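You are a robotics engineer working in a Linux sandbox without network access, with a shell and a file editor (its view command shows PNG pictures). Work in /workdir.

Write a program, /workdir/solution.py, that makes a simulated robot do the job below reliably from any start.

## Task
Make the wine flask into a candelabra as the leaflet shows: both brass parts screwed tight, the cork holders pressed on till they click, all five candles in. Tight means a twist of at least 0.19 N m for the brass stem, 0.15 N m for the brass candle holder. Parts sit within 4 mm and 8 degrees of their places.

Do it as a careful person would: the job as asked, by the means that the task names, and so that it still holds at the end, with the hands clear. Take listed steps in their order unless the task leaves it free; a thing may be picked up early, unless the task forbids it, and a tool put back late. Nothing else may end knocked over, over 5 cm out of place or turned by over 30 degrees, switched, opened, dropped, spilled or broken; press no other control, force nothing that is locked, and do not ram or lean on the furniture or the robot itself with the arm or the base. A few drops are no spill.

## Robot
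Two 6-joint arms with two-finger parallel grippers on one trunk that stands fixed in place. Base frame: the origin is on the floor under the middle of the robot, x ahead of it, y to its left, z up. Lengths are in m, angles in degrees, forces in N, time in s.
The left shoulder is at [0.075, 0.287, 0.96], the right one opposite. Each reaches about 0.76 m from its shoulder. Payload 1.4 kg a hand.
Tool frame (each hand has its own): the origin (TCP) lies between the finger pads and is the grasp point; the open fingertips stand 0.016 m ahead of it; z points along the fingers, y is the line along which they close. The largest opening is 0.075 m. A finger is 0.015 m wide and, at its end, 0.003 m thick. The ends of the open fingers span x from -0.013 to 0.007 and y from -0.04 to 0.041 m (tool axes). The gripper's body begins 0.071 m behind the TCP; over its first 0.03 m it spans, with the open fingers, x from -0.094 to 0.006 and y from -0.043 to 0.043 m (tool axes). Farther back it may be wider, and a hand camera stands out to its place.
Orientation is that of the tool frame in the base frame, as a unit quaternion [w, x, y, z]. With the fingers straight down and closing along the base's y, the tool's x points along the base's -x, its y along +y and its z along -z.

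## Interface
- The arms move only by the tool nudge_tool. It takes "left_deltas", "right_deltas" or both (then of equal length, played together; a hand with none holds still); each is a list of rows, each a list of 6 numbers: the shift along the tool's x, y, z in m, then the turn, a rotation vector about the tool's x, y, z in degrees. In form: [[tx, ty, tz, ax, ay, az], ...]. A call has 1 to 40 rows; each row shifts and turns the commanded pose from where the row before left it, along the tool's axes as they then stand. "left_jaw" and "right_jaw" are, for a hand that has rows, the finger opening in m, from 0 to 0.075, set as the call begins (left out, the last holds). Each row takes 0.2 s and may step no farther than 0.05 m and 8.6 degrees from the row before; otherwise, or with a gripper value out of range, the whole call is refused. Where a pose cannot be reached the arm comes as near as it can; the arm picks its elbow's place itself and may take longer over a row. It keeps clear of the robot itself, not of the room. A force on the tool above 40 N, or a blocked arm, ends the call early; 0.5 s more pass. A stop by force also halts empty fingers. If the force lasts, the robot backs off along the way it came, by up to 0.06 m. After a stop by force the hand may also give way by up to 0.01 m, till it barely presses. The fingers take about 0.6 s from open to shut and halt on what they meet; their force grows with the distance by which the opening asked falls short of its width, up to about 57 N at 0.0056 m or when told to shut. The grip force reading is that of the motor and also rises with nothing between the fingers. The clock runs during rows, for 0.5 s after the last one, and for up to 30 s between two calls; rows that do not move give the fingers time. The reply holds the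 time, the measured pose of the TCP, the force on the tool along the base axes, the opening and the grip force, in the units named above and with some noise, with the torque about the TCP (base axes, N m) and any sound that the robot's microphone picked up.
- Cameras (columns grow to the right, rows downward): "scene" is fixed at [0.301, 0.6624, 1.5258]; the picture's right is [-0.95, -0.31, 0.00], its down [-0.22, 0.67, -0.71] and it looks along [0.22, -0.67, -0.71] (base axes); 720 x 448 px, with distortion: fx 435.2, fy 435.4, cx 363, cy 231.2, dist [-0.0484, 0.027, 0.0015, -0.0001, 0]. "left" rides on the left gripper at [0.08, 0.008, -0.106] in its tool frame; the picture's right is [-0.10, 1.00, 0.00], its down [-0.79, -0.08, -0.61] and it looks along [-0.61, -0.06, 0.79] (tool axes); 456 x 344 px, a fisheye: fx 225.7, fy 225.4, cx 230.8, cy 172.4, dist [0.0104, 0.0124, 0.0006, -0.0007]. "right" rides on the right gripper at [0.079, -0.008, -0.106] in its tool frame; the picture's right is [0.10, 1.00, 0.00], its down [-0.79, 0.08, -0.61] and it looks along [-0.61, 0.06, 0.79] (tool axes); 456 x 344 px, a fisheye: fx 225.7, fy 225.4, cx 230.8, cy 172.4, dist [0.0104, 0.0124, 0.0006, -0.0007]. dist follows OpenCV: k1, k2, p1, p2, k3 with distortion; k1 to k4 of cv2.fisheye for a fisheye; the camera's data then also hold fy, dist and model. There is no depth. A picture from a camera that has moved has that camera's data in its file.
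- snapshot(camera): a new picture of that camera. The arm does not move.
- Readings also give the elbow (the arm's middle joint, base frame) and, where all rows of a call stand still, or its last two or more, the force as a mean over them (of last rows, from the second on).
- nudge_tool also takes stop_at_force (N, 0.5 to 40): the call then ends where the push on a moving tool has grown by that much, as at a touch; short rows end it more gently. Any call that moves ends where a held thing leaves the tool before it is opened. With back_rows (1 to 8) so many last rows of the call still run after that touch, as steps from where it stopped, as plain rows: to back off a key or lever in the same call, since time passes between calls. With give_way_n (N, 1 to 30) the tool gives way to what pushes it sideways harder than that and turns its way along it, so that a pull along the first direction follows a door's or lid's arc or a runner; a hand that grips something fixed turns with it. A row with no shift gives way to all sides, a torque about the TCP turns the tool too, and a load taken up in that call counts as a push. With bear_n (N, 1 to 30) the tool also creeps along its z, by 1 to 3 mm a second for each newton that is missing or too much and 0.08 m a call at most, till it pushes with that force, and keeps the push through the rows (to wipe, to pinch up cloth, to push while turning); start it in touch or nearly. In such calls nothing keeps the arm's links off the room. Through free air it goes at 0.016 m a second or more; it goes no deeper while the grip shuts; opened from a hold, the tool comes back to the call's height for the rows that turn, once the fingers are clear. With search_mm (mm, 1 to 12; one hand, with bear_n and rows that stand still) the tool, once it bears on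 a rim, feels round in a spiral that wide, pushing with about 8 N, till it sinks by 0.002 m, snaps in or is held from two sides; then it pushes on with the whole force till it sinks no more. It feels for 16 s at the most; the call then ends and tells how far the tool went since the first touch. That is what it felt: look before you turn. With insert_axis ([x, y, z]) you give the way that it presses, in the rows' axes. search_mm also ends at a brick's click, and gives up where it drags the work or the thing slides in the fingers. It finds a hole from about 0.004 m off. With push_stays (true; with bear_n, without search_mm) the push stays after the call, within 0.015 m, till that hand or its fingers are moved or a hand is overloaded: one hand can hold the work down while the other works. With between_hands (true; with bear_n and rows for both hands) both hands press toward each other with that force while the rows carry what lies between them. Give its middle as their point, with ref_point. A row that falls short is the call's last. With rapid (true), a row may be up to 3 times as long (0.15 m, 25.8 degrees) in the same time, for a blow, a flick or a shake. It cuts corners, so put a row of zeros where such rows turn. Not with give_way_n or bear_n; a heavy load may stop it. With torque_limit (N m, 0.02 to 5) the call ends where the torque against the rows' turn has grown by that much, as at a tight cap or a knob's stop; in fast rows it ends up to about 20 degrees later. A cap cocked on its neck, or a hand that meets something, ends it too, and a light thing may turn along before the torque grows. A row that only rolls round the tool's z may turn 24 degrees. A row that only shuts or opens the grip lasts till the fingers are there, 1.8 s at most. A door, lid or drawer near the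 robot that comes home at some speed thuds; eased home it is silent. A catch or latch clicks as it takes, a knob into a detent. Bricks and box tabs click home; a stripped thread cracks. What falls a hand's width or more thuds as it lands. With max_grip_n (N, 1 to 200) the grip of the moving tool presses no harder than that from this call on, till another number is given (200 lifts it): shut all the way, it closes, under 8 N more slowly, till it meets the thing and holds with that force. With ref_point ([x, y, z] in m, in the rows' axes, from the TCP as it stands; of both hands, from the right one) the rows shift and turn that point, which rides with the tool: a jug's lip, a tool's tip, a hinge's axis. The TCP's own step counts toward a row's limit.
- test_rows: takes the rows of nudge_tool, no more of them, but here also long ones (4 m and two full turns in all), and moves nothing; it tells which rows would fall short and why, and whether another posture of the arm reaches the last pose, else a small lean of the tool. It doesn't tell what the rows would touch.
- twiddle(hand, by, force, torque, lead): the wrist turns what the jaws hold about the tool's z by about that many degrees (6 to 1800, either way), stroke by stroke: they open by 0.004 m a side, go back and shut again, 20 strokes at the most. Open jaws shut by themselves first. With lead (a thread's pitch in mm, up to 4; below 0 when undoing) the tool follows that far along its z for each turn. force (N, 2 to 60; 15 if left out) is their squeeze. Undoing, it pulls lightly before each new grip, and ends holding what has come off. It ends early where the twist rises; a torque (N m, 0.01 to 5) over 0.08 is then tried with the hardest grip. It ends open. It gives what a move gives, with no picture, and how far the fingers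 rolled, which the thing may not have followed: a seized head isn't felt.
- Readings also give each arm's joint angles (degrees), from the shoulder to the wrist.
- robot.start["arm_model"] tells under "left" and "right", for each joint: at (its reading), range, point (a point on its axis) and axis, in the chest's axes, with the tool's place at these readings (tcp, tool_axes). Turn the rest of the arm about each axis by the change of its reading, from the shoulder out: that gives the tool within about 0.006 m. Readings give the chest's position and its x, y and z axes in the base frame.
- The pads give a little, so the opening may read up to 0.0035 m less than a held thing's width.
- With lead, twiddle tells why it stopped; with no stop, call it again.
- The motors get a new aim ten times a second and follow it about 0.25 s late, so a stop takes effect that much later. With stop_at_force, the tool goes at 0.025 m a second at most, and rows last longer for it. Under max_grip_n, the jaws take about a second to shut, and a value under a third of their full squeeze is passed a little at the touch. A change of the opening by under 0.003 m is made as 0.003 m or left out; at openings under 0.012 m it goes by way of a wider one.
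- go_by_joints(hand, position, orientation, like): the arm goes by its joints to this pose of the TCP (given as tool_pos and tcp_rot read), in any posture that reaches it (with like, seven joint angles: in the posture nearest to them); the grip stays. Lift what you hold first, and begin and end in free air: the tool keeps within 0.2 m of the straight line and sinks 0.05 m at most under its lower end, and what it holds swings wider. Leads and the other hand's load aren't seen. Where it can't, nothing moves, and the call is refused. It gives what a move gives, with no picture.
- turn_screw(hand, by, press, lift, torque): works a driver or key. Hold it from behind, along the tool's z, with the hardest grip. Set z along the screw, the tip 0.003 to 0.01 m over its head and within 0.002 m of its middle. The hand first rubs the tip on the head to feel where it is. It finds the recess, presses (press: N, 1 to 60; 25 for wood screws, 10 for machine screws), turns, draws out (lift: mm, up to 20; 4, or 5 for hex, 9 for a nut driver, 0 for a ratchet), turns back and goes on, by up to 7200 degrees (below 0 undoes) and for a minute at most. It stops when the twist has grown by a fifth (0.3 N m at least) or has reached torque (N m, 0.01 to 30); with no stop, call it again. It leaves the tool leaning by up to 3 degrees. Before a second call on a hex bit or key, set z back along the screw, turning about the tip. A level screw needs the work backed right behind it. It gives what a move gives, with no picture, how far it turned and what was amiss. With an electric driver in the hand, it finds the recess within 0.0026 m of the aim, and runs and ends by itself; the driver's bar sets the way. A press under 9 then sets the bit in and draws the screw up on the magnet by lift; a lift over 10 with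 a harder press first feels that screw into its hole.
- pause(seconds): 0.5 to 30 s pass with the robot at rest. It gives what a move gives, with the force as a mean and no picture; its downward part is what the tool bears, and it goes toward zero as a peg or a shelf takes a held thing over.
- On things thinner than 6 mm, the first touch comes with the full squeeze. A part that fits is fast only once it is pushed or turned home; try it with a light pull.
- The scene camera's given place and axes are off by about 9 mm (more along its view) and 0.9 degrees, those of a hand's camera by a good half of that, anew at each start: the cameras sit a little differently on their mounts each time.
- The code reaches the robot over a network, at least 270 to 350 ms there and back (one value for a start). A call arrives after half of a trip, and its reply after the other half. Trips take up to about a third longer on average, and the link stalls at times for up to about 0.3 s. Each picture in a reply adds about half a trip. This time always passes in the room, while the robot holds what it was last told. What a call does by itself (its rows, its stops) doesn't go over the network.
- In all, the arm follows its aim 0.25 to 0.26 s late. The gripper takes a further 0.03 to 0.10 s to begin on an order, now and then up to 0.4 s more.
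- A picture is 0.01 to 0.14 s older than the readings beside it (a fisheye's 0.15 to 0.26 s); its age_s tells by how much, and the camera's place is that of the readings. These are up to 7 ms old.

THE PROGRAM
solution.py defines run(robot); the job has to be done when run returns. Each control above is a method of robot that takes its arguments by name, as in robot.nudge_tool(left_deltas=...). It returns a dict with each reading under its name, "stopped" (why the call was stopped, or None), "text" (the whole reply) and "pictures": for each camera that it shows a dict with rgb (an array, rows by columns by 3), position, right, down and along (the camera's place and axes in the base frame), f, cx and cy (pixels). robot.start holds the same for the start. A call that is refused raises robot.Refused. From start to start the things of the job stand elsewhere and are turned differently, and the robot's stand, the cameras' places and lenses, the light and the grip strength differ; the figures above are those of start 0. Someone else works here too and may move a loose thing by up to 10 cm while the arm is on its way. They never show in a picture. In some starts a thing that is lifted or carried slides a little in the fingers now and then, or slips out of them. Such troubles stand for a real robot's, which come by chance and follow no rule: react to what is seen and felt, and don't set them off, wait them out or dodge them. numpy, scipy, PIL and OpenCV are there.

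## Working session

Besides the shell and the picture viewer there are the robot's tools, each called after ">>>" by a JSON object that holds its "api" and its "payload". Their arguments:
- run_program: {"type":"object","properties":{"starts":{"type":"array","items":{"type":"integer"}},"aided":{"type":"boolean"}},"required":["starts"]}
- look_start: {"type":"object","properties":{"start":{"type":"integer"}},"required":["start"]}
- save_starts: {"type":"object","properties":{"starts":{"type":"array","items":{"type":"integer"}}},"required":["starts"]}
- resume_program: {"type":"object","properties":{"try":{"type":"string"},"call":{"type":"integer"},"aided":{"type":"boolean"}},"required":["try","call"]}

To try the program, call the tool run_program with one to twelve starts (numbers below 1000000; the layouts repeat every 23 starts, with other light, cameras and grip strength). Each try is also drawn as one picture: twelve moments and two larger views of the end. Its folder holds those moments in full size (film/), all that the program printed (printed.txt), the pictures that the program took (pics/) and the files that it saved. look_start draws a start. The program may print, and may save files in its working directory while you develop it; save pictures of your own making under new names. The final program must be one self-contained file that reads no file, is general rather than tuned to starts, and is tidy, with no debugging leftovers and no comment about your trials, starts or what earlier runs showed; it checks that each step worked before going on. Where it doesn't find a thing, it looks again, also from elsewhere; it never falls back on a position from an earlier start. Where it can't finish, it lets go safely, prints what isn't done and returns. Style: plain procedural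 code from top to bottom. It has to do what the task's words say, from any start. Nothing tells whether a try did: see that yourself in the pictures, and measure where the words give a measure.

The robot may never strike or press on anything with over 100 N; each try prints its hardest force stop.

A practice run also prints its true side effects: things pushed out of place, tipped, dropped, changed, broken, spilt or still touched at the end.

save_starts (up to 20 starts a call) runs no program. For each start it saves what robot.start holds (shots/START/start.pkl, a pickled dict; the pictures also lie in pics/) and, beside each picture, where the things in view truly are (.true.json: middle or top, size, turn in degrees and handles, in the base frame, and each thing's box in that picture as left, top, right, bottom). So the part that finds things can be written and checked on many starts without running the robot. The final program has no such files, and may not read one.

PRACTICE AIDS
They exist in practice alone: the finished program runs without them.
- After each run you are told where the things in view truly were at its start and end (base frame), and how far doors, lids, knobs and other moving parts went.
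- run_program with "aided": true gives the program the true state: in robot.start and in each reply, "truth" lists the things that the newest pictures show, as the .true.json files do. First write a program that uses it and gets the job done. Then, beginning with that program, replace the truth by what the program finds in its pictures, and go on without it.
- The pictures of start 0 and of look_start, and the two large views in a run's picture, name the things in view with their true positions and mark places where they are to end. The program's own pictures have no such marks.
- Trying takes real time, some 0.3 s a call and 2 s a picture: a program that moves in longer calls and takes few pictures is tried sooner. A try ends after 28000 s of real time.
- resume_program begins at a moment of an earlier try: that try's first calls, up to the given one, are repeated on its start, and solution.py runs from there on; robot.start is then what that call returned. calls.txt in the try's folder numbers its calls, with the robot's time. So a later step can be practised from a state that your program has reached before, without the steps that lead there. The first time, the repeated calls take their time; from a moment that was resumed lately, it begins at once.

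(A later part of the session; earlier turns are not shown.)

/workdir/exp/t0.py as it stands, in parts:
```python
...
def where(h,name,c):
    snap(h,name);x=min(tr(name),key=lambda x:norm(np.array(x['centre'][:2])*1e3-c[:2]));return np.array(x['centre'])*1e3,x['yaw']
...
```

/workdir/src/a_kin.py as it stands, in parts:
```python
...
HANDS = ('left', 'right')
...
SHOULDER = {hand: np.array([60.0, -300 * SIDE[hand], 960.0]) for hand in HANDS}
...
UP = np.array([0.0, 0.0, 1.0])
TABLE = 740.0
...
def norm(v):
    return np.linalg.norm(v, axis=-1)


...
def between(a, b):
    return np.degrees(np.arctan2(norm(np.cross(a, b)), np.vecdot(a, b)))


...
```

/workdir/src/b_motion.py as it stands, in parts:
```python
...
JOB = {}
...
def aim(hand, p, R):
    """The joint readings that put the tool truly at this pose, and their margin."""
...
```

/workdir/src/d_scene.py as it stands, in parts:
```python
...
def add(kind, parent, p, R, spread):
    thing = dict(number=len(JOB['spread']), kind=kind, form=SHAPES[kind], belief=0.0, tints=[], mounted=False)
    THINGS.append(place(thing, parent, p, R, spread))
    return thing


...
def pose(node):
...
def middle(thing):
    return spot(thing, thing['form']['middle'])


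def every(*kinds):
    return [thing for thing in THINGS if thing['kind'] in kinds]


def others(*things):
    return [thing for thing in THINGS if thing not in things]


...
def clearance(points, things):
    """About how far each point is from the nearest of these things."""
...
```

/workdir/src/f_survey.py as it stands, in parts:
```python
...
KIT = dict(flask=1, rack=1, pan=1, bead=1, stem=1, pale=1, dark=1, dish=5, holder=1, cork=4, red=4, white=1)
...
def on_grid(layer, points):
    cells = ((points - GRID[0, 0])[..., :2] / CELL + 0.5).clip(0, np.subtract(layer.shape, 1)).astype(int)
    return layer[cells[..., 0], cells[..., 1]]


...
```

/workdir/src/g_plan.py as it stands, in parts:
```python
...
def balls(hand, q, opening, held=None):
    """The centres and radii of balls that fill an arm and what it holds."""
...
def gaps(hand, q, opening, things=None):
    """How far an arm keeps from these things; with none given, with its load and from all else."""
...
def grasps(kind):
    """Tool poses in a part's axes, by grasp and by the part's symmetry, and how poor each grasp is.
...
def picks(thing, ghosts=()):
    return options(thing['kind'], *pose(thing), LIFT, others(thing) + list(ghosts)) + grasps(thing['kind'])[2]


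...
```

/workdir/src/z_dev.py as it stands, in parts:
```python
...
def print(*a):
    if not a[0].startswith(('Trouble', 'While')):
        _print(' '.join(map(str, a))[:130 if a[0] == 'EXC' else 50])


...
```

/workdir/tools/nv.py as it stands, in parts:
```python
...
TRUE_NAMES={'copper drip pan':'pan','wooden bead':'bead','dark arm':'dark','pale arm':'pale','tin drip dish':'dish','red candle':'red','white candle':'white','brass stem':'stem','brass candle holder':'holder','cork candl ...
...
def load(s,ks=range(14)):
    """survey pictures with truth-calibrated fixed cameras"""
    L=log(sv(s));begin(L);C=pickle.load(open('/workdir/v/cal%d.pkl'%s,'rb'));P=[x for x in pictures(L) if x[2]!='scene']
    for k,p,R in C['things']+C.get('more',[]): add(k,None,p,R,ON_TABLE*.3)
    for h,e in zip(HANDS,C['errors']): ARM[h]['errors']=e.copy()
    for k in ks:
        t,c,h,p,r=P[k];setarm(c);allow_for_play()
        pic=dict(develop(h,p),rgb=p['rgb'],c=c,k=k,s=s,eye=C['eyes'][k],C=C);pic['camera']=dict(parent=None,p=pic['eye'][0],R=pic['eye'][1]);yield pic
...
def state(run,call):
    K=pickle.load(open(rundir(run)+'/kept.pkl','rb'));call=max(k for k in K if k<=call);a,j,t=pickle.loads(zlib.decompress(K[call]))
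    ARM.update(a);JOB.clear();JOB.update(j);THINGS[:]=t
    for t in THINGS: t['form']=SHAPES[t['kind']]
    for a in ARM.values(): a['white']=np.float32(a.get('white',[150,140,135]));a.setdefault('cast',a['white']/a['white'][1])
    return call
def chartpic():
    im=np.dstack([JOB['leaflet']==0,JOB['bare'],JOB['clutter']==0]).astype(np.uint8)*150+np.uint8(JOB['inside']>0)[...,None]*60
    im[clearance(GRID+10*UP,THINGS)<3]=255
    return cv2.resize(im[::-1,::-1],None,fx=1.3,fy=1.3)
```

```bash
cd /workdir && cat tools/nv.py; cat py; cat fin.py; cat src/z_dev.py
```

```text
import sys,pickle,glob,time,numpy as np,cv2,types,copy
sys.path.insert(0,'/workdir/tools')
from sheet import sheet,rundir
np.set_printoptions(precision=2,suppress=True,linewidth=200)
NOTES=[]
import traceback as _tb
def note(picture,thing,fit): NOTES.append((picture,thing,dict(fit,kind=thing['kind']) if thing else fit))
def say(*a): print(*a)
def tag(*a): pass
def keep(): pass
for f in sorted(glob.glob('/workdir/src/[a-y]_*.py')): exec(compile(open(f).read(),f,'exec'))
def log(run):
    L=pickle.load(open(rundir(run)+'/log.pkl','rb'))
    for h in HANDS:
        f=glob.glob(rundir(run)+'/pics/000_%s.png'%h);L[0][2]['pictures'][h].setdefault('rgb',cv2.imread(f[0])[...,::-1] if f else np.zeros((9,9,3)))
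    return L
def pictures(L): return [(t,c,cam,p,r) for t,c,r in L[1:] for cam,p in r.get('pictures',{}).items()]
def setarm(c):
    for h in HANDS:
        a=c['arm'][h]
        if 'read' in ARM[h] and abs(ARM[h]['read']-a['read']).max()>0.02: ARM[h]['moved']=True
        ARM[h].update(joints=a.get('joints',a['read']-BACKLASH*np.tanh(1.6*(a['command']-a['read'])/FRICTION)).copy(),read=a['read'].copy(),command=a['command'].copy(),opening=float(a['opening']))
def begin(L):
    THINGS.clear();JOB.clear();NOTES.clear()
    for h in HANDS: ARM[h]=dict(errors=np.zeros(29),friction=FRICTION.copy(),bias=np.zeros(6),load=0*UP,held=None)
    take_readings(L[0][2])
    for h in HANDS: ARM[h]['command']=ARM[h]['read'].copy()
    begin_scene(L[0][2]['pictures'])
def draw(rgb,fits,sc=2,crop=None,g=0.8):
    im=cv2.resize((255*(rgb/255)**g).astype(np.uint8),None,fx=sc,fy=sc,interpolation=cv2.INTER_CUBIC)
    for f in fits:
        if 'pixels' not in f: continue
        col=(0,255,255) if f.get('good') else (255,0,0) if 'good' in f else (255,255,0)
        u=(f['pixels']+.5)*sc-.5
        for x,y in u.round().astype(int): im[y,x]=col
        x,y=u.mean(0).astype(int);cv2.putText(im,'%s %.0f %.0f'%(f['kind'],100*f['score'],100*f['colour']),(int(x)-30,int(u[:,1].min())-3),0,.4,col)
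    return im if crop is None else im[int(crop[1]*sc):int(crop[3]*sc),int(crop[0]*sc):int(crop[2]*sc)]
TRUE_NAMES={'copper drip pan':'pan','wooden bead':'bead','dark arm':'dark','pale arm':'pale','tin drip dish':'dish','red candle':'red','white candle':'white','brass stem':'stem','brass candle holder':'holder','cork candle holder':'cork'}
def truths(L):
    T={}
    for t,c,r in L:
        for x in r.get('truth') or []:
            if x['name'] in TRUE_NAMES: T[(TRUE_NAMES[x['name']],)+tuple(x['centre'])]=x
    return [(k[0],np.array(k[1:])*1e3,x) for k,x in T.items()]
def replay(run,order=None):
    L=log(run);begin(L);P=[x for x in pictures(L) if x[2]!='scene'];out=[]
    for k in order or [4,3,0,1,2,5,6,11,10,7,8,9,12,13]:
        t,c,h,p,r=P[k];setarm(c);allow_for_play();pic=develop(h,p);pic['rgb']=p['rgb'];pic['c']=c;study(pic);pic['eye']=pose(pic['camera']);out.append(pic)
    return L,out
from scipy.spatial import cKDTree
def shape_jac(fit,eye,forms,d):
    """d(normal offset)/d(theta) from pairs of perturbed forms"""
    cols=[];X=fit['points'];Jt=fit['J'][:,:3]
    P0,D0=outline(forms[0],fit['p'],fit['R'],eye);D=unit(D0[cKDTree(P0).query(X)[1]])
    for pair in forms[1:]:
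        v=[]
        for f in pair:
            P,Dn=outline(f,fit['p'],fit['R'],eye);Dn=unit(Dn);dd,i=cKDTree(np.c_[P,6*Dn]).query(np.c_[X,6*D]);e=P[i]-X;t=unit(Dn[i]+D);e-=t*(e*t).sum(1)[:,None]
            v.append(np.where(norm(e)<3*d,(e*Jt).sum(1),0))
        cols.append((v[0]-v[1])/(2*d))
    return np.array(cols).T
def variants(f,th,d): return [f(th)]+[(f(th+d*e),f(th-d*e)) for e in np.eye(len(th))]
def sv(s): return '%d_%d'%(28 if s<12 else 29,s)
def load(s,ks=range(14)):
    """survey pictures with truth-calibrated fixed cameras"""
    L=log(sv(s));begin(L);C=pickle.load(open('/workdir/v/cal%d.pkl'%s,'rb'));P=[x for x in pictures(L) if x[2]!='scene']
    for k,p,R in C['things']+C.get('more',[]): add(k,None,p,R,ON_TABLE*.3)
    for h,e in zip(HANDS,C['errors']): ARM[h]['errors']=e.copy()
    for k in ks:
        t,c,h,p,r=P[k];setarm(c);allow_for_play()
        pic=dict(develop(h,p),rgb=p['rgb'],c=c,k=k,s=s,eye=C['eyes'][k],C=C);pic['camera']=dict(parent=None,p=pic['eye'][0],R=pic['eye'][1]);yield pic
def zoom(pic,f,size=150,mark=True,text=None):
    lo,hi=f['pixels'].min(0),f['pixels'].max(0);c=(lo+hi)/2;sc=size/((hi-lo).max()+12)
    M=np.array([[sc,0,size/2-sc*c[0]],[0,sc,size/2-sc*c[1]]]);im=cv2.warpAffine((255*(pic['rgb']/255)**.75).astype(np.uint8),M,(size,size),flags=cv2.INTER_CUBIC)
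    if mark:
        for x,y in ((f['pixels']-c)*sc+size/2).round().astype(int): im[y,x]=(0,255,255)
    cv2.putText(im,text or '%s.%s %.0f %.0f'%(pic.get('s',''),pic['k'],100*f['score'],100*f['colour']),(2,10),0,.38,(0,0,255));return im
import zlib
def state(run,call):
    K=pickle.load(open(rundir(run)+'/kept.pkl','rb'));call=max(k for k in K if k<=call);a,j,t=pickle.loads(zlib.decompress(K[call]))
    ARM.update(a);JOB.clear();JOB.update(j);THINGS[:]=t
    for t in THINGS: t['form']=SHAPES[t['kind']]
    for a in ARM.values(): a['white']=np.float32(a.get('white',[150,140,135]));a.setdefault('cast',a['white']/a['white'][1])
    return call
def chartpic():
    im=np.dstack([JOB['leaflet']==0,JOB['bare'],JOB['clutter']==0]).astype(np.uint8)*150+np.uint8(JOB['inside']>0)[...,None]*60
    im[clearance(GRID+10*UP,THINGS)<3]=255
    return cv2.resize(im[::-1,::-1],None,fx=1.3,fy=1.3)
#!/bin/bash
rm -f /workdir/v/a.png; PYTHONPATH=$PYTHONPATH:/workdir/tools:/workdir OPENBLAS_NUM_THREADS=1 python3 "$@"
# builds the harness-free program
import glob,re,ast
s=''.join(open(f).read() for f in sorted(glob.glob('/workdir/src/[a-y]_*.py')))
s=re.sub(r'^ *(say|note|keep)\(.*\n','',s,flags=re.M)
def sub(a,b):
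    global s;assert s.count(a)==1,a;s=s.replace(a,b)
sub(""" change=change,\n""","\n")
sub("""    if not resume(robot):
        begin_arms(robot)
        begin_scene(robot.start['pictures'])
        JOB['steps'] = list(STEPS)
    steps = JOB['steps']
""","""    begin_arms(robot)
    begin_scene(robot.start['pictures'])
    steps = list(STEPS)
""")
s=re.sub(r'\n+(?=# -----)','\n\n\n',s).rstrip()+'\n'
ast.parse(s);open('/workdir/solution.py','w').write(s)
print(s.count('\n'),'lines; long:',[i+1 for i,l in enumerate(s.split('\n')) if len(l)>120])


# ================================================================ development harness
import pickle as _pickle, time as _time, traceback as _tb, types as _types, zlib as _zlib, os as _os
np.set_printoptions(precision=2, suppress=True, linewidth=250, legacy='1.25')
_LOG = []
_OUT = []
_NOTES = []
_JPG = {}
_WANT = set()
_DEV = dict(calls=0, pics=0, kept={}, t=0, extra=[])
_RESUME = None
_LIMIT = 5000


def say(*a):
    if a[0] in ('TROUBLE', 'CLEARING', '  no click') or (a[0] == '  DIP' and a[2] > 0):
        _WANT.update(range(_DEV['pics'] - 24, _DEV['pics'] + 10))
    _OUT.append('[%d|%d] ' % (_DEV['calls'], _DEV['pics']) + ' '.join(('%.2f' % x if isinstance(x, float) else str(x)) for x in a))


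def keep():
    job = dict({k: v for k, v in JOB.items() if k != 'robot'}, steps=len(STEPS) - len(JOB['steps']))
    forms = [t.pop('form') for t in THINGS]
    _DEV['kept'][_DEV['calls']] = _zlib.compress(_pickle.dumps((ARM, job, THINGS)), 1)
    for t, f in zip(THINGS, forms):
        t['form'] = f
    _OUT.append('[%d] kept' % _DEV['calls']) if False else None


def note(picture, thing, fit):
    if 'pixels' in fit:
        _NOTES.append(dict({k: fit[k] for k in ('score', 'colour', 'shown', 'surprise', 'good', 'change', 'p', 'R') if k in fit}, pic=_DEV['pics'],
                           kind=(thing or fit)['kind'], pixels=(fit['pixels'] * 32).astype(np.int16)))


def resume(robot):
    if not _RESUME:
        return False
    q = np.delete(robot.start['left_joint angles'], 2), np.delete(robot.start['right_joint angles'], 2)
    for folder, call, *step in _RESUME:
        arm, job, things = _pickle.loads(_zlib.decompress(_pickle.load(open('/workdir/runs/%s/kept.pkl' % folder, 'rb'))[call]))
        if abs(arm['left']['read'] - q[0]).max() + abs(arm['right']['read'] - q[1]).max() < 2:
            break
    else:
        raise ValueError('no such state')
    ARM.update(arm)
    JOB.update(job, robot=robot, clicks=0)
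    JOB['steps'] = STEPS[(step or [job.get('steps')])[0]:]
    for a in ARM.values():
        a.setdefault('joints', a['read'])
        a['load'] = a['load'] * UP
    THINGS[:] = things
    for t in THINGS:
        t['form'] = SHAPES[t['kind']]
    _DEV['calls'] = call
    return True


_run = run
_print = print


def print(*a):
    if not a[0].startswith(('Trouble', 'While')):
        _print(' '.join(map(str, a))[:130 if a[0] == 'EXC' else 50])


def run(robot):
    cv2.setNumThreads(1)
    proxy = _types.SimpleNamespace(start=robot.start, Refused=robot.Refused)

    def slim(r):
        return dict(r, pictures={c: {k: v for k, v in p.items() if k != 'rgb'} for c, p in r.get('pictures', {}).items()})
    _LOG.append(('start', {}, slim(robot.start)))

    def wrapped(name):
        def call(**k):
            if _os.path.exists('/workdir/v/STOP') or _time.time() - t0 > _LIMIT:
                raise KeyboardInterrupt('stopped from outside')
            try:
                r = getattr(robot, name)(**k)
            except robot.Refused as e:
                say('REFUSED', name, str(e)[:150])
                raise
            _DEV['calls'] += 1
            _DEV['t'] = r.get('t')
            state = {h: {key: np.copy(a.get(key, a['read'])) for key in ('command', 'read', 'errors', 'opening', 'joints', 'bias', 'friction')} for h, a in ARM.items()}
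            entry = dict(arm=state, call=_DEV['calls'])
            if name == 'snapshot':
                _DEV['pics'] += 1
                _JPG[_DEV['pics']] = cv2.imencode('.jpg', np.uint8(r['pictures'][k['camera']]['rgb'])[..., ::-1], [cv2.IMWRITE_JPEG_QUALITY, 95, cv2.IMWRITE_JPEG_SAMPLING_FACTOR, cv2.IMWRITE_JPEG_SAMPLING_FACTOR_444])[1]
                if len(JOB['steps']) <= 6:
                    _WANT.add(_DEV['pics'])
                things = [dict({k: t[k] for k in ('number', 'kind', 'p', 'R', 'at', 'mounted')}, parent=t['parent']['number'] if isinstance(t['parent'], dict) else t['parent']) for t in THINGS]
                entry.update(pic=_DEV['pics'], things=_pickle.dumps((things, {h: (a['camera']['p'], a['camera']['R']) for h, a in ARM.items()})))
            _LOG.append((name, entry, slim(r)))
            extra = [x for x in r.get('text', '').split('\n') if not x.startswith(('t:', 'left_', 'right_', 'chest', 'left joints', 'right joints'))]
            if extra and name != 'snapshot':
                say('TEXT', str(extra)[:300])
            return r
        return call
    for name in ('nudge_tool', 'snapshot', 'pause', 'test_rows', 'twiddle', 'go_by_joints'):
        setattr(proxy, name, wrapped(name))
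    t0 = _time.time()
    try:
        _run(proxy)
    except (Exception, KeyboardInterrupt):
        say(_tb.format_exc())
        print('EXC', _tb.format_exc()[-120:])
    finally:
        keep()
        say('real', _time.time() - t0, 'cpu', _time.process_time(), 'robot', _DEV['t'])
        print('calls', _DEV['calls'], 'steps left', len(JOB['steps']))
        _pickle.dump(_LOG, open('log.pkl', 'wb'))
        _pickle.dump({n: _JPG[n] for n in sorted(_WANT & set(_JPG))[:420]}, open('jpg.pkl', 'wb'))
        _pickle.dump(_NOTES, open('notes.pkl', 'wb'))
        _pickle.dump(_DEV['kept'], open('kept.pkl', 'wb'))
        open('say.txt', 'w').write('\n'.join(_OUT) + '\n')
```

```bash
cd /workdir && cat > /tmp/a.py <<'E'
from nv import *
for call in (984,1000,1012,1025,1037):
    c=state('46_215',call);print('call',c,'setbacks',JOB['setbacks'])
    for t in every('cork'):
        if not t['mounted']:
            P=picks(t);print(middle(t).round(1),pose(t)[1][:,2].round(2),P.min(),np.isfinite(P).sum())
            pts,ax,poor=grasps('cork');p,R=pose(t)
            for h in HANDS:
                q,m=aim(h,p+pts@R.T+4*UP,R@ax);ok=abs((R@ax)[...,2,1])<.4
                i=np.unravel_index(np.where(ok,m,-99).argmax(),m.shape);print(h,'best margin',m[i],q[i].round(),between((R@ax)[i][:,2],-UP))
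E
./py /tmp/a.py; grep -n "cork" runs/*46*215*/say.txt | head -30; ls runs | tail -14
```

```text
call 984 setbacks 0
[ 771.6 -180.4  754. ] [ 0. -0.  1.] inf 0
left best margin -89.57898407733992 [ 33. 102.  14. -23.  85.  -3.] 84.99273563431079
right best margin 34.41181189102344 [ 10.  82.  58. -42.  88.   1.] 79.99156573088918
call 992 setbacks 0
[ 771.6 -180.4  754. ] [ 0. -0.  1.] inf 0
left best margin -89.57898407733992 [ 33. 102.  14. -23.  85.  -3.] 84.99273563431079
right best margin 34.41181189102344 [ 10.  82.  58. -42.  88.   1.] 79.99156573088918
call 1004 setbacks 1
[ 771.5 -180.4  754. ] [ 0. -0.  1.] inf 0
left best margin -89.51079434401083 [ 33. 102.  14. -24.  85.  -3.] 84.99243966948717
right best margin 34.43940361531607 [  9.  81.  58. -42.  88.   0.] 79.99138112427258
call 1016 setbacks 2
[ 771.4 -180.4  754. ] [ 0. -0.  1.] inf 0
left best margin -89.50440941441246 [ 33. 102.  14. -24.  85.  -3.] 84.99222401984905
right best margin 34.45223258288389 [  9.  81.  58. -42.  88.   0.] 79.99111146241925
call 1037 setbacks 4
[ 771.4 -180.4  754. ] [ 0. -0.  1.] 28.784653985409037 1
left best margin -89.49787018879373 [ 33. 102.  14. -24.  85.  -3.] 84.99219854988503
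right best margin 34.497980248485604 [  9.  81.  58. -42.  88.   0.] 79.9911485058504
2:[50|10] search ['pan', 'cork'] [640.  15. 740.]
868:[797|228] STEP press a cork holder onto a peg
869:[797|228] bring cork 3.59
870:[797|228] fetch cork right [ 598. -192.  754.] pitch 40.00
975:[872|246]   DIP cork 0 [-0.4 -0.9 -1.8] [-0.1  2.   0.4 -0.5  0.1 -0. ]
979:[886|247]   ON cork l 0.76 0.92 0.78 True [-0.3 -0.2  1.9] 2.10
981:[887|248]   ON cork r 0.66 1.00 1.00 False [-0.1 -0.3 -0.4] 2.60
982:[887|248] STEP press a cork holder onto a peg
983:[887|248] bring cork 5.23
984:[887|248] fetch cork right [ 688. -115.  754.] pitch 50.00
1035:[925|260]   DIP cork 0 [-0.1  0.1 -3.3] [-0.   2.  -0.   0.6 -0.2 -0.1]
1039:[938|261]   ON cork l 0.82 0.85 0.64 False [0.  0.  0.4] 1.00
1041:[939|262]   ON cork r 0.60 1.00 0.82 False [-0.1 -0.1  0.3] 1.10
1042:[939|262] STEP press a cork holder onto a peg
1043:[939|262] bring cork 4.44
1044:[939|262] fetch cork right [ 343. -288.  754.] pitch 30.00
1092:[973|274]   DIP cork 0 [ 0.2  0.4 -3.8] [-0.1  2.  -0.  -0.3 -0.  -0. ]
1096:[983|275]   ON cork l 0.77 1.00 0.79 True [ 0.  -0.1  2. ] 3.70
1098:[984|276]   ON cork r 0.60 0.97 0.95 False [-0.2 -0.3 -0.1] 3.80
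1099:[984|276] STEP press a cork holder onto a peg
1100:[984|276] TROUBLE the cork holder cannot be got at 
1103:[1000|278] TROUBLE the cork holder cannot be got at 
1106:[1012|280] TROUBLE the cork holder cannot be got at 
1109:[1025|282] TROUBLE the cork holder cannot be got at 
1112:[1037|284] shift cork 36.76 40
1113:[1037|284] fetch cork right [ 771. -180.  754.] pitch 58.00
1123:[1059|288] put cork [ 530. -195.  740.]
1126:[1069|291] bring cork 5.60
1127:[1069|291] fetch cork right [ 531. -195.  754.] pitch 35.00
1188:[1109|305]   DIP cork 0 [ 0.6  0.2 -2.4] [-0.1  2.   0.3 -0.1 -0.  -0. ]
045_start112
045_start129
046_start207
046_start208
046_start209
046_start210
046_start211
046_start212
046_start213
046_start214
046_start215
046_start216
046_start217
046_start218
```

```bash
cd /workdir && cat > /tmp/a.py <<'E'
from nv import *
for call in (60,150,984,1037):
    c=state('46_215',call);print('call',c,'setbacks',JOB['setbacks'])
    for t in every('cork'):
        if not t['mounted']: print(middle(t).round(), picks(t).min())
        if not t['mounted'] and middle(t)[0]>740:
            pts,ax,poor=grasps('cork');p,R=pose(t);h='right'
            P=p+pts@R.T;RR=R@ax
            q,m=aim(h,P+4*UP,RR);q2,m2=aim(h,P+50*UP,RR)
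            ok=(abs(RR[...,2,1])<.4)&(m>1)&(m2>1)
            for i in zip(*np.nonzero(ok)):
                if between(RR[i][:,2],-UP)<63 and abs(q[i][4]-90)<12:
                    cen,rad=balls(h,q[i][None],48)
                    cen,rad=cen[0,5:],rad[5:]
                    H=cen[:,2]-TABLE
                    print(' pitch %.0f poor %.1f margin %.1f %.1f gap %.1f'%(between(RR[i][:,2],-UP),poor[i[0],0],m[i],m2[i],gaps(h,q[i][None],48,others(t))[0]),q[i].round(),'table %.1f'%(H-rad).min(),'things %.1f'%(clearance(cen,others(t))-rad).min(),'leaflet %.1f'%(np.maximum(on_grid(JOB['leaflet'], cen - H[..., None] * [0.3, 0, 0]), H - 330)-rad).min(),'clutter %.1f'%(np.maximum(on_grid(JOB['clutter'], cen) - 15, H - 100)-rad).min())
state('46_215',984);cv2.imwrite('v/a.png',chartpic())
E
./py /tmp/a.py; sed -n 1,12p runs/046_start215/say.txt
```

```text
call 54 setbacks 0
[ 601. -194.  754.] 1.1687571279153666
[ 345. -289.  754.] 2.0143889143572262
[ 691. -117.  754.] 1.8491260650641652
[ 775. -183.  754.] inf
 pitch 60 poor 1.3 margin 4.4 6.2 gap -9.7 [12. 87. 28.  4. 99.  5.] table -9.7 things -8.8 leaflet 158.8 clutter 356.6
 pitch 60 poor 1.3 margin 6.2 7.9 gap -9.7 [ 9. 86. 30.  2. 89. -1.] table -9.7 things -4.4 leaflet 159.8 clutter 341.6
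 pitch 58 poor 7.0 margin 2.7 2.1 gap -6.7 [ 9. 86. 27.  8. 89. -1.] table 5.0 things -6.7 leaflet 159.8 clutter 341.6
 pitch 60 poor 4.0 margin 5.0 6.0 gap -8.8 [12. 86. 29.  4. 99.  5.] table -3.8 things -8.8 leaflet 158.8 clutter 356.6
 pitch 60 poor 4.0 margin 6.8 7.7 gap -4.4 [ 9. 85. 31.  3. 89. -1.] table -3.8 things -4.4 leaflet 159.8 clutter 341.6
 pitch 60 poor 7.0 margin 9.7 10.0 gap -11.7 [12. 83. 34.  2. 99.  5.] table -0.4 things -11.7 leaflet 159.8 clutter 357.6
 pitch 60 poor 7.0 margin 11.0 11.4 gap -6.5 [ 9. 82. 35.  1. 88. -1.] table -0.4 things -6.5 leaflet 165.8 clutter 341.6
call 137 setbacks 0
[ 598. -193.  754.] 1.172344416868723
[ 343. -288.  754.] 2.0593029934661535
[ 689. -116.  754.] 1.8525290443136282
[ 772. -181.  754.] inf
 pitch 60 poor 1.3 margin 5.9 7.3 gap -9.7 [12. 86. 30.  3. 99.  6.] table -9.7 things -9.4 leaflet 153.8 clutter 361.6
 pitch 60 poor 1.3 margin 7.6 9.0 gap -9.7 [10. 85. 32.  2. 88. -1.] table -9.7 things -5.1 leaflet 160.8 clutter 346.6
 pitch 58 poor 7.0 margin 2.2 1.2 gap -12.7 [12. 86. 26.  9. 99.  6.] table 5.0 things -12.7 leaflet 154.8 clutter 361.6
 pitch 58 poor 7.0 margin 4.4 3.6 gap -7.4 [10. 85. 28.  7. 89. -1.] table 5.0 things -7.4 leaflet 160.8 clutter 346.6
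 pitch 60 poor 4.0 margin 6.4 7.1 gap -9.4 [12. 85. 30.  3. 99.  6.] table -3.8 things -9.4 leaflet 154.8 clutter 361.6
 pitch 60 poor 4.0 margin 8.1 8.8 gap -5.1 [10. 84. 32.  2. 88. -1.] table -3.8 things -5.1 leaflet 160.8 clutter 346.6
 pitch 60 poor 7.0 margin 10.7 10.9 gap -12.3 [12. 82. 35.  1. 99.  6.] table -0.4 things -12.3 leaflet 155.8 clutter 362.6
 pitch 60 poor 7.0 margin 12.1 12.3 gap -7.1 [10. 82. 36.  0. 88. -1.] table -0.4 things -7.1 leaflet 161.8 clutter 341.6
call 984 setbacks 0
[ 772. -180.  754.] inf
 pitch 60 poor 1.3 margin 5.9 7.4 gap -9.7 [12. 86. 30.  2. 99.  6.] table -9.7 things 28.0 leaflet 153.8 clutter 361.6
 pitch 60 poor 1.3 margin 7.7 9.1 gap -9.7 [10. 85. 32.  1. 89. -0.] table -9.7 things 28.0 leaflet 160.8 clutter 346.6
 pitch 58 poor 7.0 margin 2.3 1.4 gap 5.0 [12. 86. 26.  8. 99.  6.] table 5.0 things 28.0 leaflet 154.8 clutter 361.6
 pitch 58 poor 7.0 margin 4.5 3.8 gap 5.0 [10. 85. 29.  7. 89. -0.] table 5.0 things 28.0 leaflet 160.8 clutter 346.6
 pitch 60 poor 4.0 margin 6.5 7.2 gap -3.7 [12. 85. 31.  3. 99.  6.] table -3.7 things 28.0 leaflet 154.8 clutter 361.6
 pitch 60 poor 4.0 margin 8.2 8.9 gap -3.7 [10. 84. 32.  2. 89. -0.] table -3.7 things 28.0 leaflet 160.8 clutter 346.6
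 pitch 60 poor 7.0 margin 10.8 11.0 gap -0.3 [12. 83. 35.  1. 99.  6.] table -0.3 things 28.0 leaflet 155.8 clutter 362.6
 pitch 60 poor 7.0 margin 12.2 12.4 gap -0.3 [10. 82. 36. -0. 89. -0.] table -0.3 things 28.0 leaflet 161.8 clutter 346.6
 pitch 60 poor 7.0 margin 6.3 6.5 gap -0.3 [ 7. 85. 30.  4. 78. -7.] table -0.3 things 28.0 leaflet 168.8 clutter 330.6
call 1037 setbacks 4
[ 771. -180.  754.] 28.784653985409037
 pitch 60 poor 1.3 margin 6.1 7.6 gap -9.7 [12. 86. 30.  2. 99.  6.] table -9.7 things 28.0 leaflet 153.8 clutter 361.6
 pitch 60 poor 1.3 margin 7.9 9.3 gap -9.7 [10. 85. 32.  1. 89. -1.] table -9.7 things 28.0 leaflet 160.8 clutter 346.6
 pitch 58 poor 7.0 margin 2.6 1.7 gap 5.0 [12. 86. 27.  8. 99.  6.] table 5.0 things 28.0 leaflet 154.8 clutter 361.6
 pitch 58 poor 7.0 margin 4.8 4.1 gap 5.0 [10. 85. 29.  7. 89. -1.] table 5.0 things 28.0 leaflet 160.8 clutter 346.6
 pitch 60 poor 4.0 margin 6.7 7.4 gap -3.7 [12. 85. 31.  3. 99.  6.] table -3.7 things 28.0 leaflet 154.8 clutter 361.6
 pitch 60 poor 4.0 margin 8.4 9.1 gap -3.7 [10. 84. 33.  2. 89. -1.] table -3.7 things 28.0 leaflet 160.8 clutter 346.6
 pitch 60 poor 7.0 margin 10.9 11.2 gap -0.3 [ 12.  82.  35.   1. 100.   6.] table -0.3 things 28.0 leaflet 155.8 clutter 362.6
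 pitch 60 poor 7.0 margin 12.4 12.6 gap -0.3 [10. 82. 36.  0. 89. -1.] table -0.3 things 28.0 leaflet 161.8 clutter 341.6
 pitch 60 poor 7.0 margin 6.6 6.7 gap -0.3 [ 7. 84. 31.  4. 78. -7.] table -0.3 things 28.0 leaflet 168.8 clutter 325.6
[50|10] STEP stand the flask within reach
[50|10] search ['pan', 'cork'] [640.  15. 740.]
[50|10]   watch left 5.11 305.00 True
[54|11] site [400. -30. 740.] from [510.   0. 740.]
[54|11] shift stem 16.61 12
[54|11] fetch stem right [390. -19. 758.] pitch 25.00
[58|12]   at 50 [ 2.3  2.  52. ] moved [ 0.1  0.1 -0. ]
[60|13]   at 20 [ 0.9  1.6 21.7] moved [ 0.  0. -0.]
[62|14]   at 0.30 [-0.4  0.1  2.7] moved [ 0.  0. -0.]
[65|14]     tap [3.3 2.6]
[69|14]     tap [-0.7 -1.3]
[70|14]   got 35.20 [-1.1 -0.6 -0.1]
```

```bash
cd /workdir && ls runs/046_start215 runs/046_start215/film; cat runs/046_start215/printed.txt | head
```

```text
runs/046_start215:
calls.txt
film
film.png
jpg.pkl
kept.pkl
log.pkl
notes.pkl
pics
printed.txt
say.txt
solution.py

runs/046_start215/film:
00_0s.png
01_56s.png
02_116s.png
03_259s.png
04_411s.png
05_643s.png
06_883s.png
07_1086s.png
08_1342s.png
09_1840s.png
10_2265s.png
11_2779s.png
The candelabra is complete.
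calls 1431 steps left 0
```

```bash
cd /workdir && ls shots | tr '\n' ' '; cat > /tmp/a.py <<'E'
from nv import *
import json,os
rows=[]
seen=set()
for s in sorted(int(x) for x in os.listdir('shots')):
    if s%23 in seen and s%23!=8: continue
    seen.add(s%23)
    f=glob.glob('shots/%d/pics/*scene*.true.json'%s)
    if not f: continue
    T=json.load(open(f[0]))
    T=T if isinstance(T,list) else T.get('things',T)
    for x in T:
        if x['name'] in TRUE_NAMES and 'candle' not in x['name'].replace('candle holder',''):
            c=np.array(x['centre'])*1e3
            d=min(norm((c-SHOULDER[h])[:2]) for h in HANDS)
            rows.append((d,s,x['name'],c.round()))
for r in sorted(rows,key=lambda r:-r[0])[:30]: print('%.0f'%r[0],*r[1:])
print(len(rows),len(seen))
A=np.array([r[3] for r in rows]);print(A.min(0),A.max(0))
E
./py /tmp/a.py; cat src/a_kin.py
```

```text
0 1 10 100 101 102 103 104 105 106 107 108 109 11 110 111 112 113 114 115 116 117 118 119 12 120 121 122 123 124 125 126 127 128 129 13 130 131 132 133 134 135 136 137 138 14 15 16 17 18 19 2 20 21 22 23 24 27 3 4 46 5 6 7 8 9 675 6 copper drip pan [672. -15. 745.]
655 18 copper drip pan [650.  15. 745.]
652 14 brass stem [645.  11. 758.]
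639 8 copper drip pan [637.  25. 745.]
639 100 copper drip pan [637.  25. 745.]
639 123 copper drip pan [637.  25. 745.]
637 9 pale arm [673. 126. 753.]
635 6 brass candle holder [ 634. -571.  754.]
632 14 brass candle holder [ 688. -233.  754.]
627 2 tin drip dish [616. -11. 744.]
624 6 dark arm [672. 178. 753.]
620 13 wooden bead [ 650. -108.  752.]
620 0 dark arm [676. 232. 753.]
619 12 tin drip dish [631. -62. 744.]
615 2 brass candle holder [ 653. -136.  754.]
614 15 brass stem [ 645. -113.  758.]
612 14 copper drip pan [632. -83. 745.]
609 20 tin drip dish [621.  62. 744.]
600 16 brass stem [ 643. -158.  758.]
598 3 copper drip pan [627. 110. 745.]
596 17 copper drip pan [602. -51. 745.]
588 13 dark arm [622. 127. 753.]
581 15 tin drip dish [567. -17. 744.]
579 0 brass candle holder [571.  27. 754.]
578 16 brass candle holder [ 636. -254.  754.]
576 18 dark arm [630. 215. 753.]
573 6 wooden bead [617. 164. 752.]
571 17 brass candle holder [ 610. -145.  754.]
570 11 cork candle holder [ 630. -287.  754.]
570 3 tin drip dish [622. 396. 744.]
275 23
[ 223. -571.  744.] [688. 485. 758.]
"""Makes the wine flask into a candelabra. Lengths are in mm, angles in degrees, in the base frame."""
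import re
from contextlib import suppress
from functools import cache

import cv2
import numpy as np
from scipy.linalg import block_diag
from scipy.sparse.csgraph import dijkstra
from scipy.spatial import ConvexHull
from scipy.spatial.distance import cdist
from scipy.spatial.transform import Rotation

# ---------------------------------------------------------------- geometry and kinematics

HANDS = ('left', 'right')
SIDE = {'left': -1.0, 'right': 1.0}
OTHER = {'left': 'right', 'right': 'left'}
SHOULDER = {hand: np.array([60.0, -300 * SIDE[hand], 960.0]) for hand in HANDS}
LIMITS = np.array([[-148, 173], [-88, 118], [2, 175], [-88, 88], [2, 178], [-118, 118.0]])
WRIST_TO_TCP = np.array([44.0, 0.0, 166.3])
UP = np.array([0.0, 0.0, 1.0])
TABLE = 740.0
DICE = np.random.default_rng(0)


def norm(v):
    return np.linalg.norm(v, axis=-1)


def unit(v):
    return v / (norm(v)[..., None] + 1e-12)


def wrap(angle, period=360):
    return (angle + period / 2) % period - period / 2


def heading(v):
    return np.degrees(np.arctan2(v[..., 1], v[..., 0]))


def level(angle):
    """The level unit vector with this heading."""
    return spin(2, angle)[..., 0]


def turn(vector):
    return cv2.Rodrigues(np.radians(np.asarray(vector, float)))[0]


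def turn_vector(matrix):
    return np.degrees(Rotation.from_matrix(matrix).as_rotvec())


def between(a, b):
    return np.degrees(np.arctan2(norm(np.cross(a, b)), np.vecdot(a, b)))


def turn_onto(a, b):
    """The shortest turn that takes direction a to direction b."""
    return turn(unit(np.cross(a, b)) * between(a, b))


def spin(axis, angle):
    """Turns about a coordinate axis, for one angle or an array of them."""
    a = np.radians(angle)
    i, j = (axis + 1) % 3, (axis + 2) % 3
    R = np.zeros(np.shape(a) + (3, 3))
    R[..., axis, axis] = 1
    R[..., i, i] = R[..., j, j] = np.cos(a)
    R[..., j, i] = np.sin(a)
    R[..., i, j] = -R[..., j, i]
    return R


def attitude(yaw, pitch, roll=0):
    """Tool axes: at pitch 0 the fingers point down, at 90 they point level toward yaw."""
    return spin(2, yaw) @ spin(1, 180 - pitch) @ spin(2, roll)


def chain(hand, q):
    """Shoulder, elbow, forearm end, wrist, wrist motor and TCP, and the tool's axes, at joint angles q."""
    s = SIDE[hand]
    R = spin(2, s * q[..., 0])
    points = [SHOULDER[hand] + R @ [20.0, 0, 0]]
    for angle, link in ((q[..., 1], [0, 0, 264.0]), (q[..., 2] - 90, [245.0, 0, 60]), (q[..., 3], [74.0, 0, 0])):
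        R = R @ spin(1, angle)
        points.append(points[-1] + R @ link)
    motor = points[-1] + 64 * R[..., 2]
    R = R @ spin(2, s * (90 - q[..., 4])) @ spin(0, s * q[..., 5]) @ spin(1, 90)
    return points + [motor, points[-1] + R @ WRIST_TO_TCP], R


def forward(hand, q):
    points, R = chain(hand, q)
    return points[-1], R


def inverse(hand, p, R):
    """Joint angles for a tool pose, and how far they are from a limit (below 0: out of reach)."""
    s = SIDE[hand]
    wrist = p - R @ WRIST_TO_TCP - SHOULDER[hand]
    swing = heading(wrist)
    A = spin(2, -swing) @ R
    aside = np.degrees(np.arcsin(np.clip(A[..., 1, 2], -1, 1)))
    dip = -heading(A[..., ::2, 2])
    roll = heading((spin(2, -aside) @ spin(1, -dip) @ A)[..., 1:, 1])
    span = np.stack([norm(wrist[..., :2]) - 20, wrist[..., 2]], -1) - 74 * level(-dip)[..., :2]
    upper, lower = 264.0, np.hypot(245, 60)
    c = (norm(span) ** 2 - upper ** 2 - lower ** 2) / (2 * upper * lower)
    bend = np.degrees(np.arccos(np.clip(c, -1, 1)))
    shoulder = 90 - heading(span) - heading(lower * level(bend) + [upper, 0, 0])
    elbow = bend + np.degrees(np.arctan2(60, 245))
    q = np.stack([s * swing, shoulder, elbow, dip - shoulder - elbow + 90, 90 - s * aside, s * roll], -1)
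    return q, np.minimum(leeway(q), bend - 10 - 100 * np.maximum(c - 1, 0))


def leeway(q):
    return np.minimum(q - LIMITS[:, 0], LIMITS[:, 1] - q).min(-1)


def nudged(values):
    """The values, then copies with each in turn a hundredth larger."""
    return values[..., None, :] + 0.01 * np.eye(values.shape[-1] + 1)[:, 1:]


def jacobian(hand, q, point=(0, 0, 0)):
    """How a point of the tool shifts, and how the tool turns, for each degree of each joint."""
    p, R = forward(hand, nudged(q))
    p = p + R @ np.asarray(point, float)
    return np.c_[p[1:] - p[0], turn_vector(R[1:] @ R[0].T)].T / 0.01


def gravity(hand, q):
    """About the torque (N m) that the arm's weight puts on each joint."""
    (shoulder, elbow, fore, wrist, _, _), R = chain(hand, nudged(q))
    mass_height = (0.6 * shoulder + 1.02 * elbow + 0.52 * fore + 1.27 * wrist + R @ [8.0, 0, 59])[..., 2]
    return -9.8e-3 * (mass_height[..., 1:] - mass_height[..., :1]) / np.radians(0.01)
```

```bash
cd /workdir && cat > /tmp/a.py <<'E'
from nv import *
import json,os
rows=[]
for d in sorted(glob.glob('runs/*/kept.pkl')):
    n,s=d.split('/')[1].split('_start');run='%d_%s'%(int(n),s)
    if int(n)<28: continue
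    try:
        K=pickle.load(open(d,'rb'))
        ks=[k for k in K if 45<=k<=110]
        if not ks: continue
        try: a,j,t=pickle.loads(zlib.decompress(K[min(ks)]))
        except Exception: a,j,t=pickle.loads(K[min(ks)])
    except Exception as e: continue
    for x in t:
        if x['parent'] is None and x['kind'] in KIT and x['kind'] not in('rack',):
            c=x['p'];rows.append((min(norm((c-SHOULDER[h])[:2]) for h in HANDS),run,int(s)%23,x['kind'],c.round()))
for r in sorted(rows,key=lambda r:-r[0])[:50]: print('%.0f'%r[0],*r[1:])
print(sorted({r[2] for r in rows}))
E
./py /tmp/a.py
```

```text
715 41_48 2 cork [ 774. -326.  740.]
713 44_117 2 cork [ 773. -325.  740.]
703 34_0 0 cork [ 739. -120.  740.]
703 32_0 0 cork [ 740. -121.  740.]
702 37_0 0 cork [ 739. -120.  740.]
700 41_69 0 cork [ 737. -122.  740.]
690 44_111 19 cork [ 747. -355.  740.]
689 39_42 19 cork [ 747. -351.  740.]
672 37_6 6 pan [669. -16. 740.]
671 41_52 6 pan [669. -17. 740.]
670 46_213 6 pan [667. -18. 740.]
657 46_215 8 cork [ 691. -117.  740.]
656 41_31 8 cork [ 690. -118.  740.]
654 39_31 8 cork [ 689. -120.  740.]
654 39_41 18 pan [650.  19. 740.]
652 44_110 18 pan [649.  20. 740.]
647 34_0 0 cork [ 673. -506.  740.]
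646 32_0 0 cork [ 672. -507.  740.]
645 37_0 0 cork [ 672. -506.  740.]
643 41_69 0 cork [ 669. -508.  740.]
642 46_207 0 cork [ 668. -506.  740.]
637 39_44 21 pan [ 674. -128.  740.]
637 46_216 9 pale [674. 133. 740.]
637 37_9 9 pale [675. 134. 740.]
636 41_44 21 pan [ 673. -131.  740.]
636 41_55 9 pale [674. 132. 740.]
636 44_113 21 pan [ 672. -130.  740.]
635 41_31 8 pan [632.  24. 740.]
634 39_31 8 pan [631.  23. 740.]
632 41_48 2 dish [619.  -6. 740.]
631 37_6 6 holder [ 629. -573.  740.]
630 32_0 0 dark [687. 232. 740.]
630 34_0 0 dark [687. 232. 740.]
630 44_117 2 dish [617.  -6. 740.]
630 41_52 6 holder [ 628. -573.  740.]
630 41_69 0 dark [686. 230. 740.]
629 37_0 0 dark [686. 232. 740.]
629 46_213 6 holder [ 626. -574.  740.]
629 46_209 2 dish [616.  -6. 740.]
628 46_207 0 dark [684. 228. 740.]
627 37_16 16 stem [ 665. -134.  758.]
626 37_14 14 holder [ 683. -242.  740.]
625 44_131 16 stem [ 663. -136.  758.]
625 36_14 14 holder [ 682. -242.  740.]
624 37_6 6 cork [ 684. -280.  740.]
624 41_52 6 cork [ 683. -281.  740.]
622 46_213 6 cork [ 682. -282.  740.]
622 44_129 14 holder [ 679. -244.  740.]
621 41_52 6 dark [669. 178. 740.]
621 37_6 6 dark [669. 178. 740.]
[0, 1, 2, 3, 4, 5, 6, 7, 8, 9, 10, 11, 12, 13, 14, 15, 16, 17, 18, 19, 20, 21, 22]
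```

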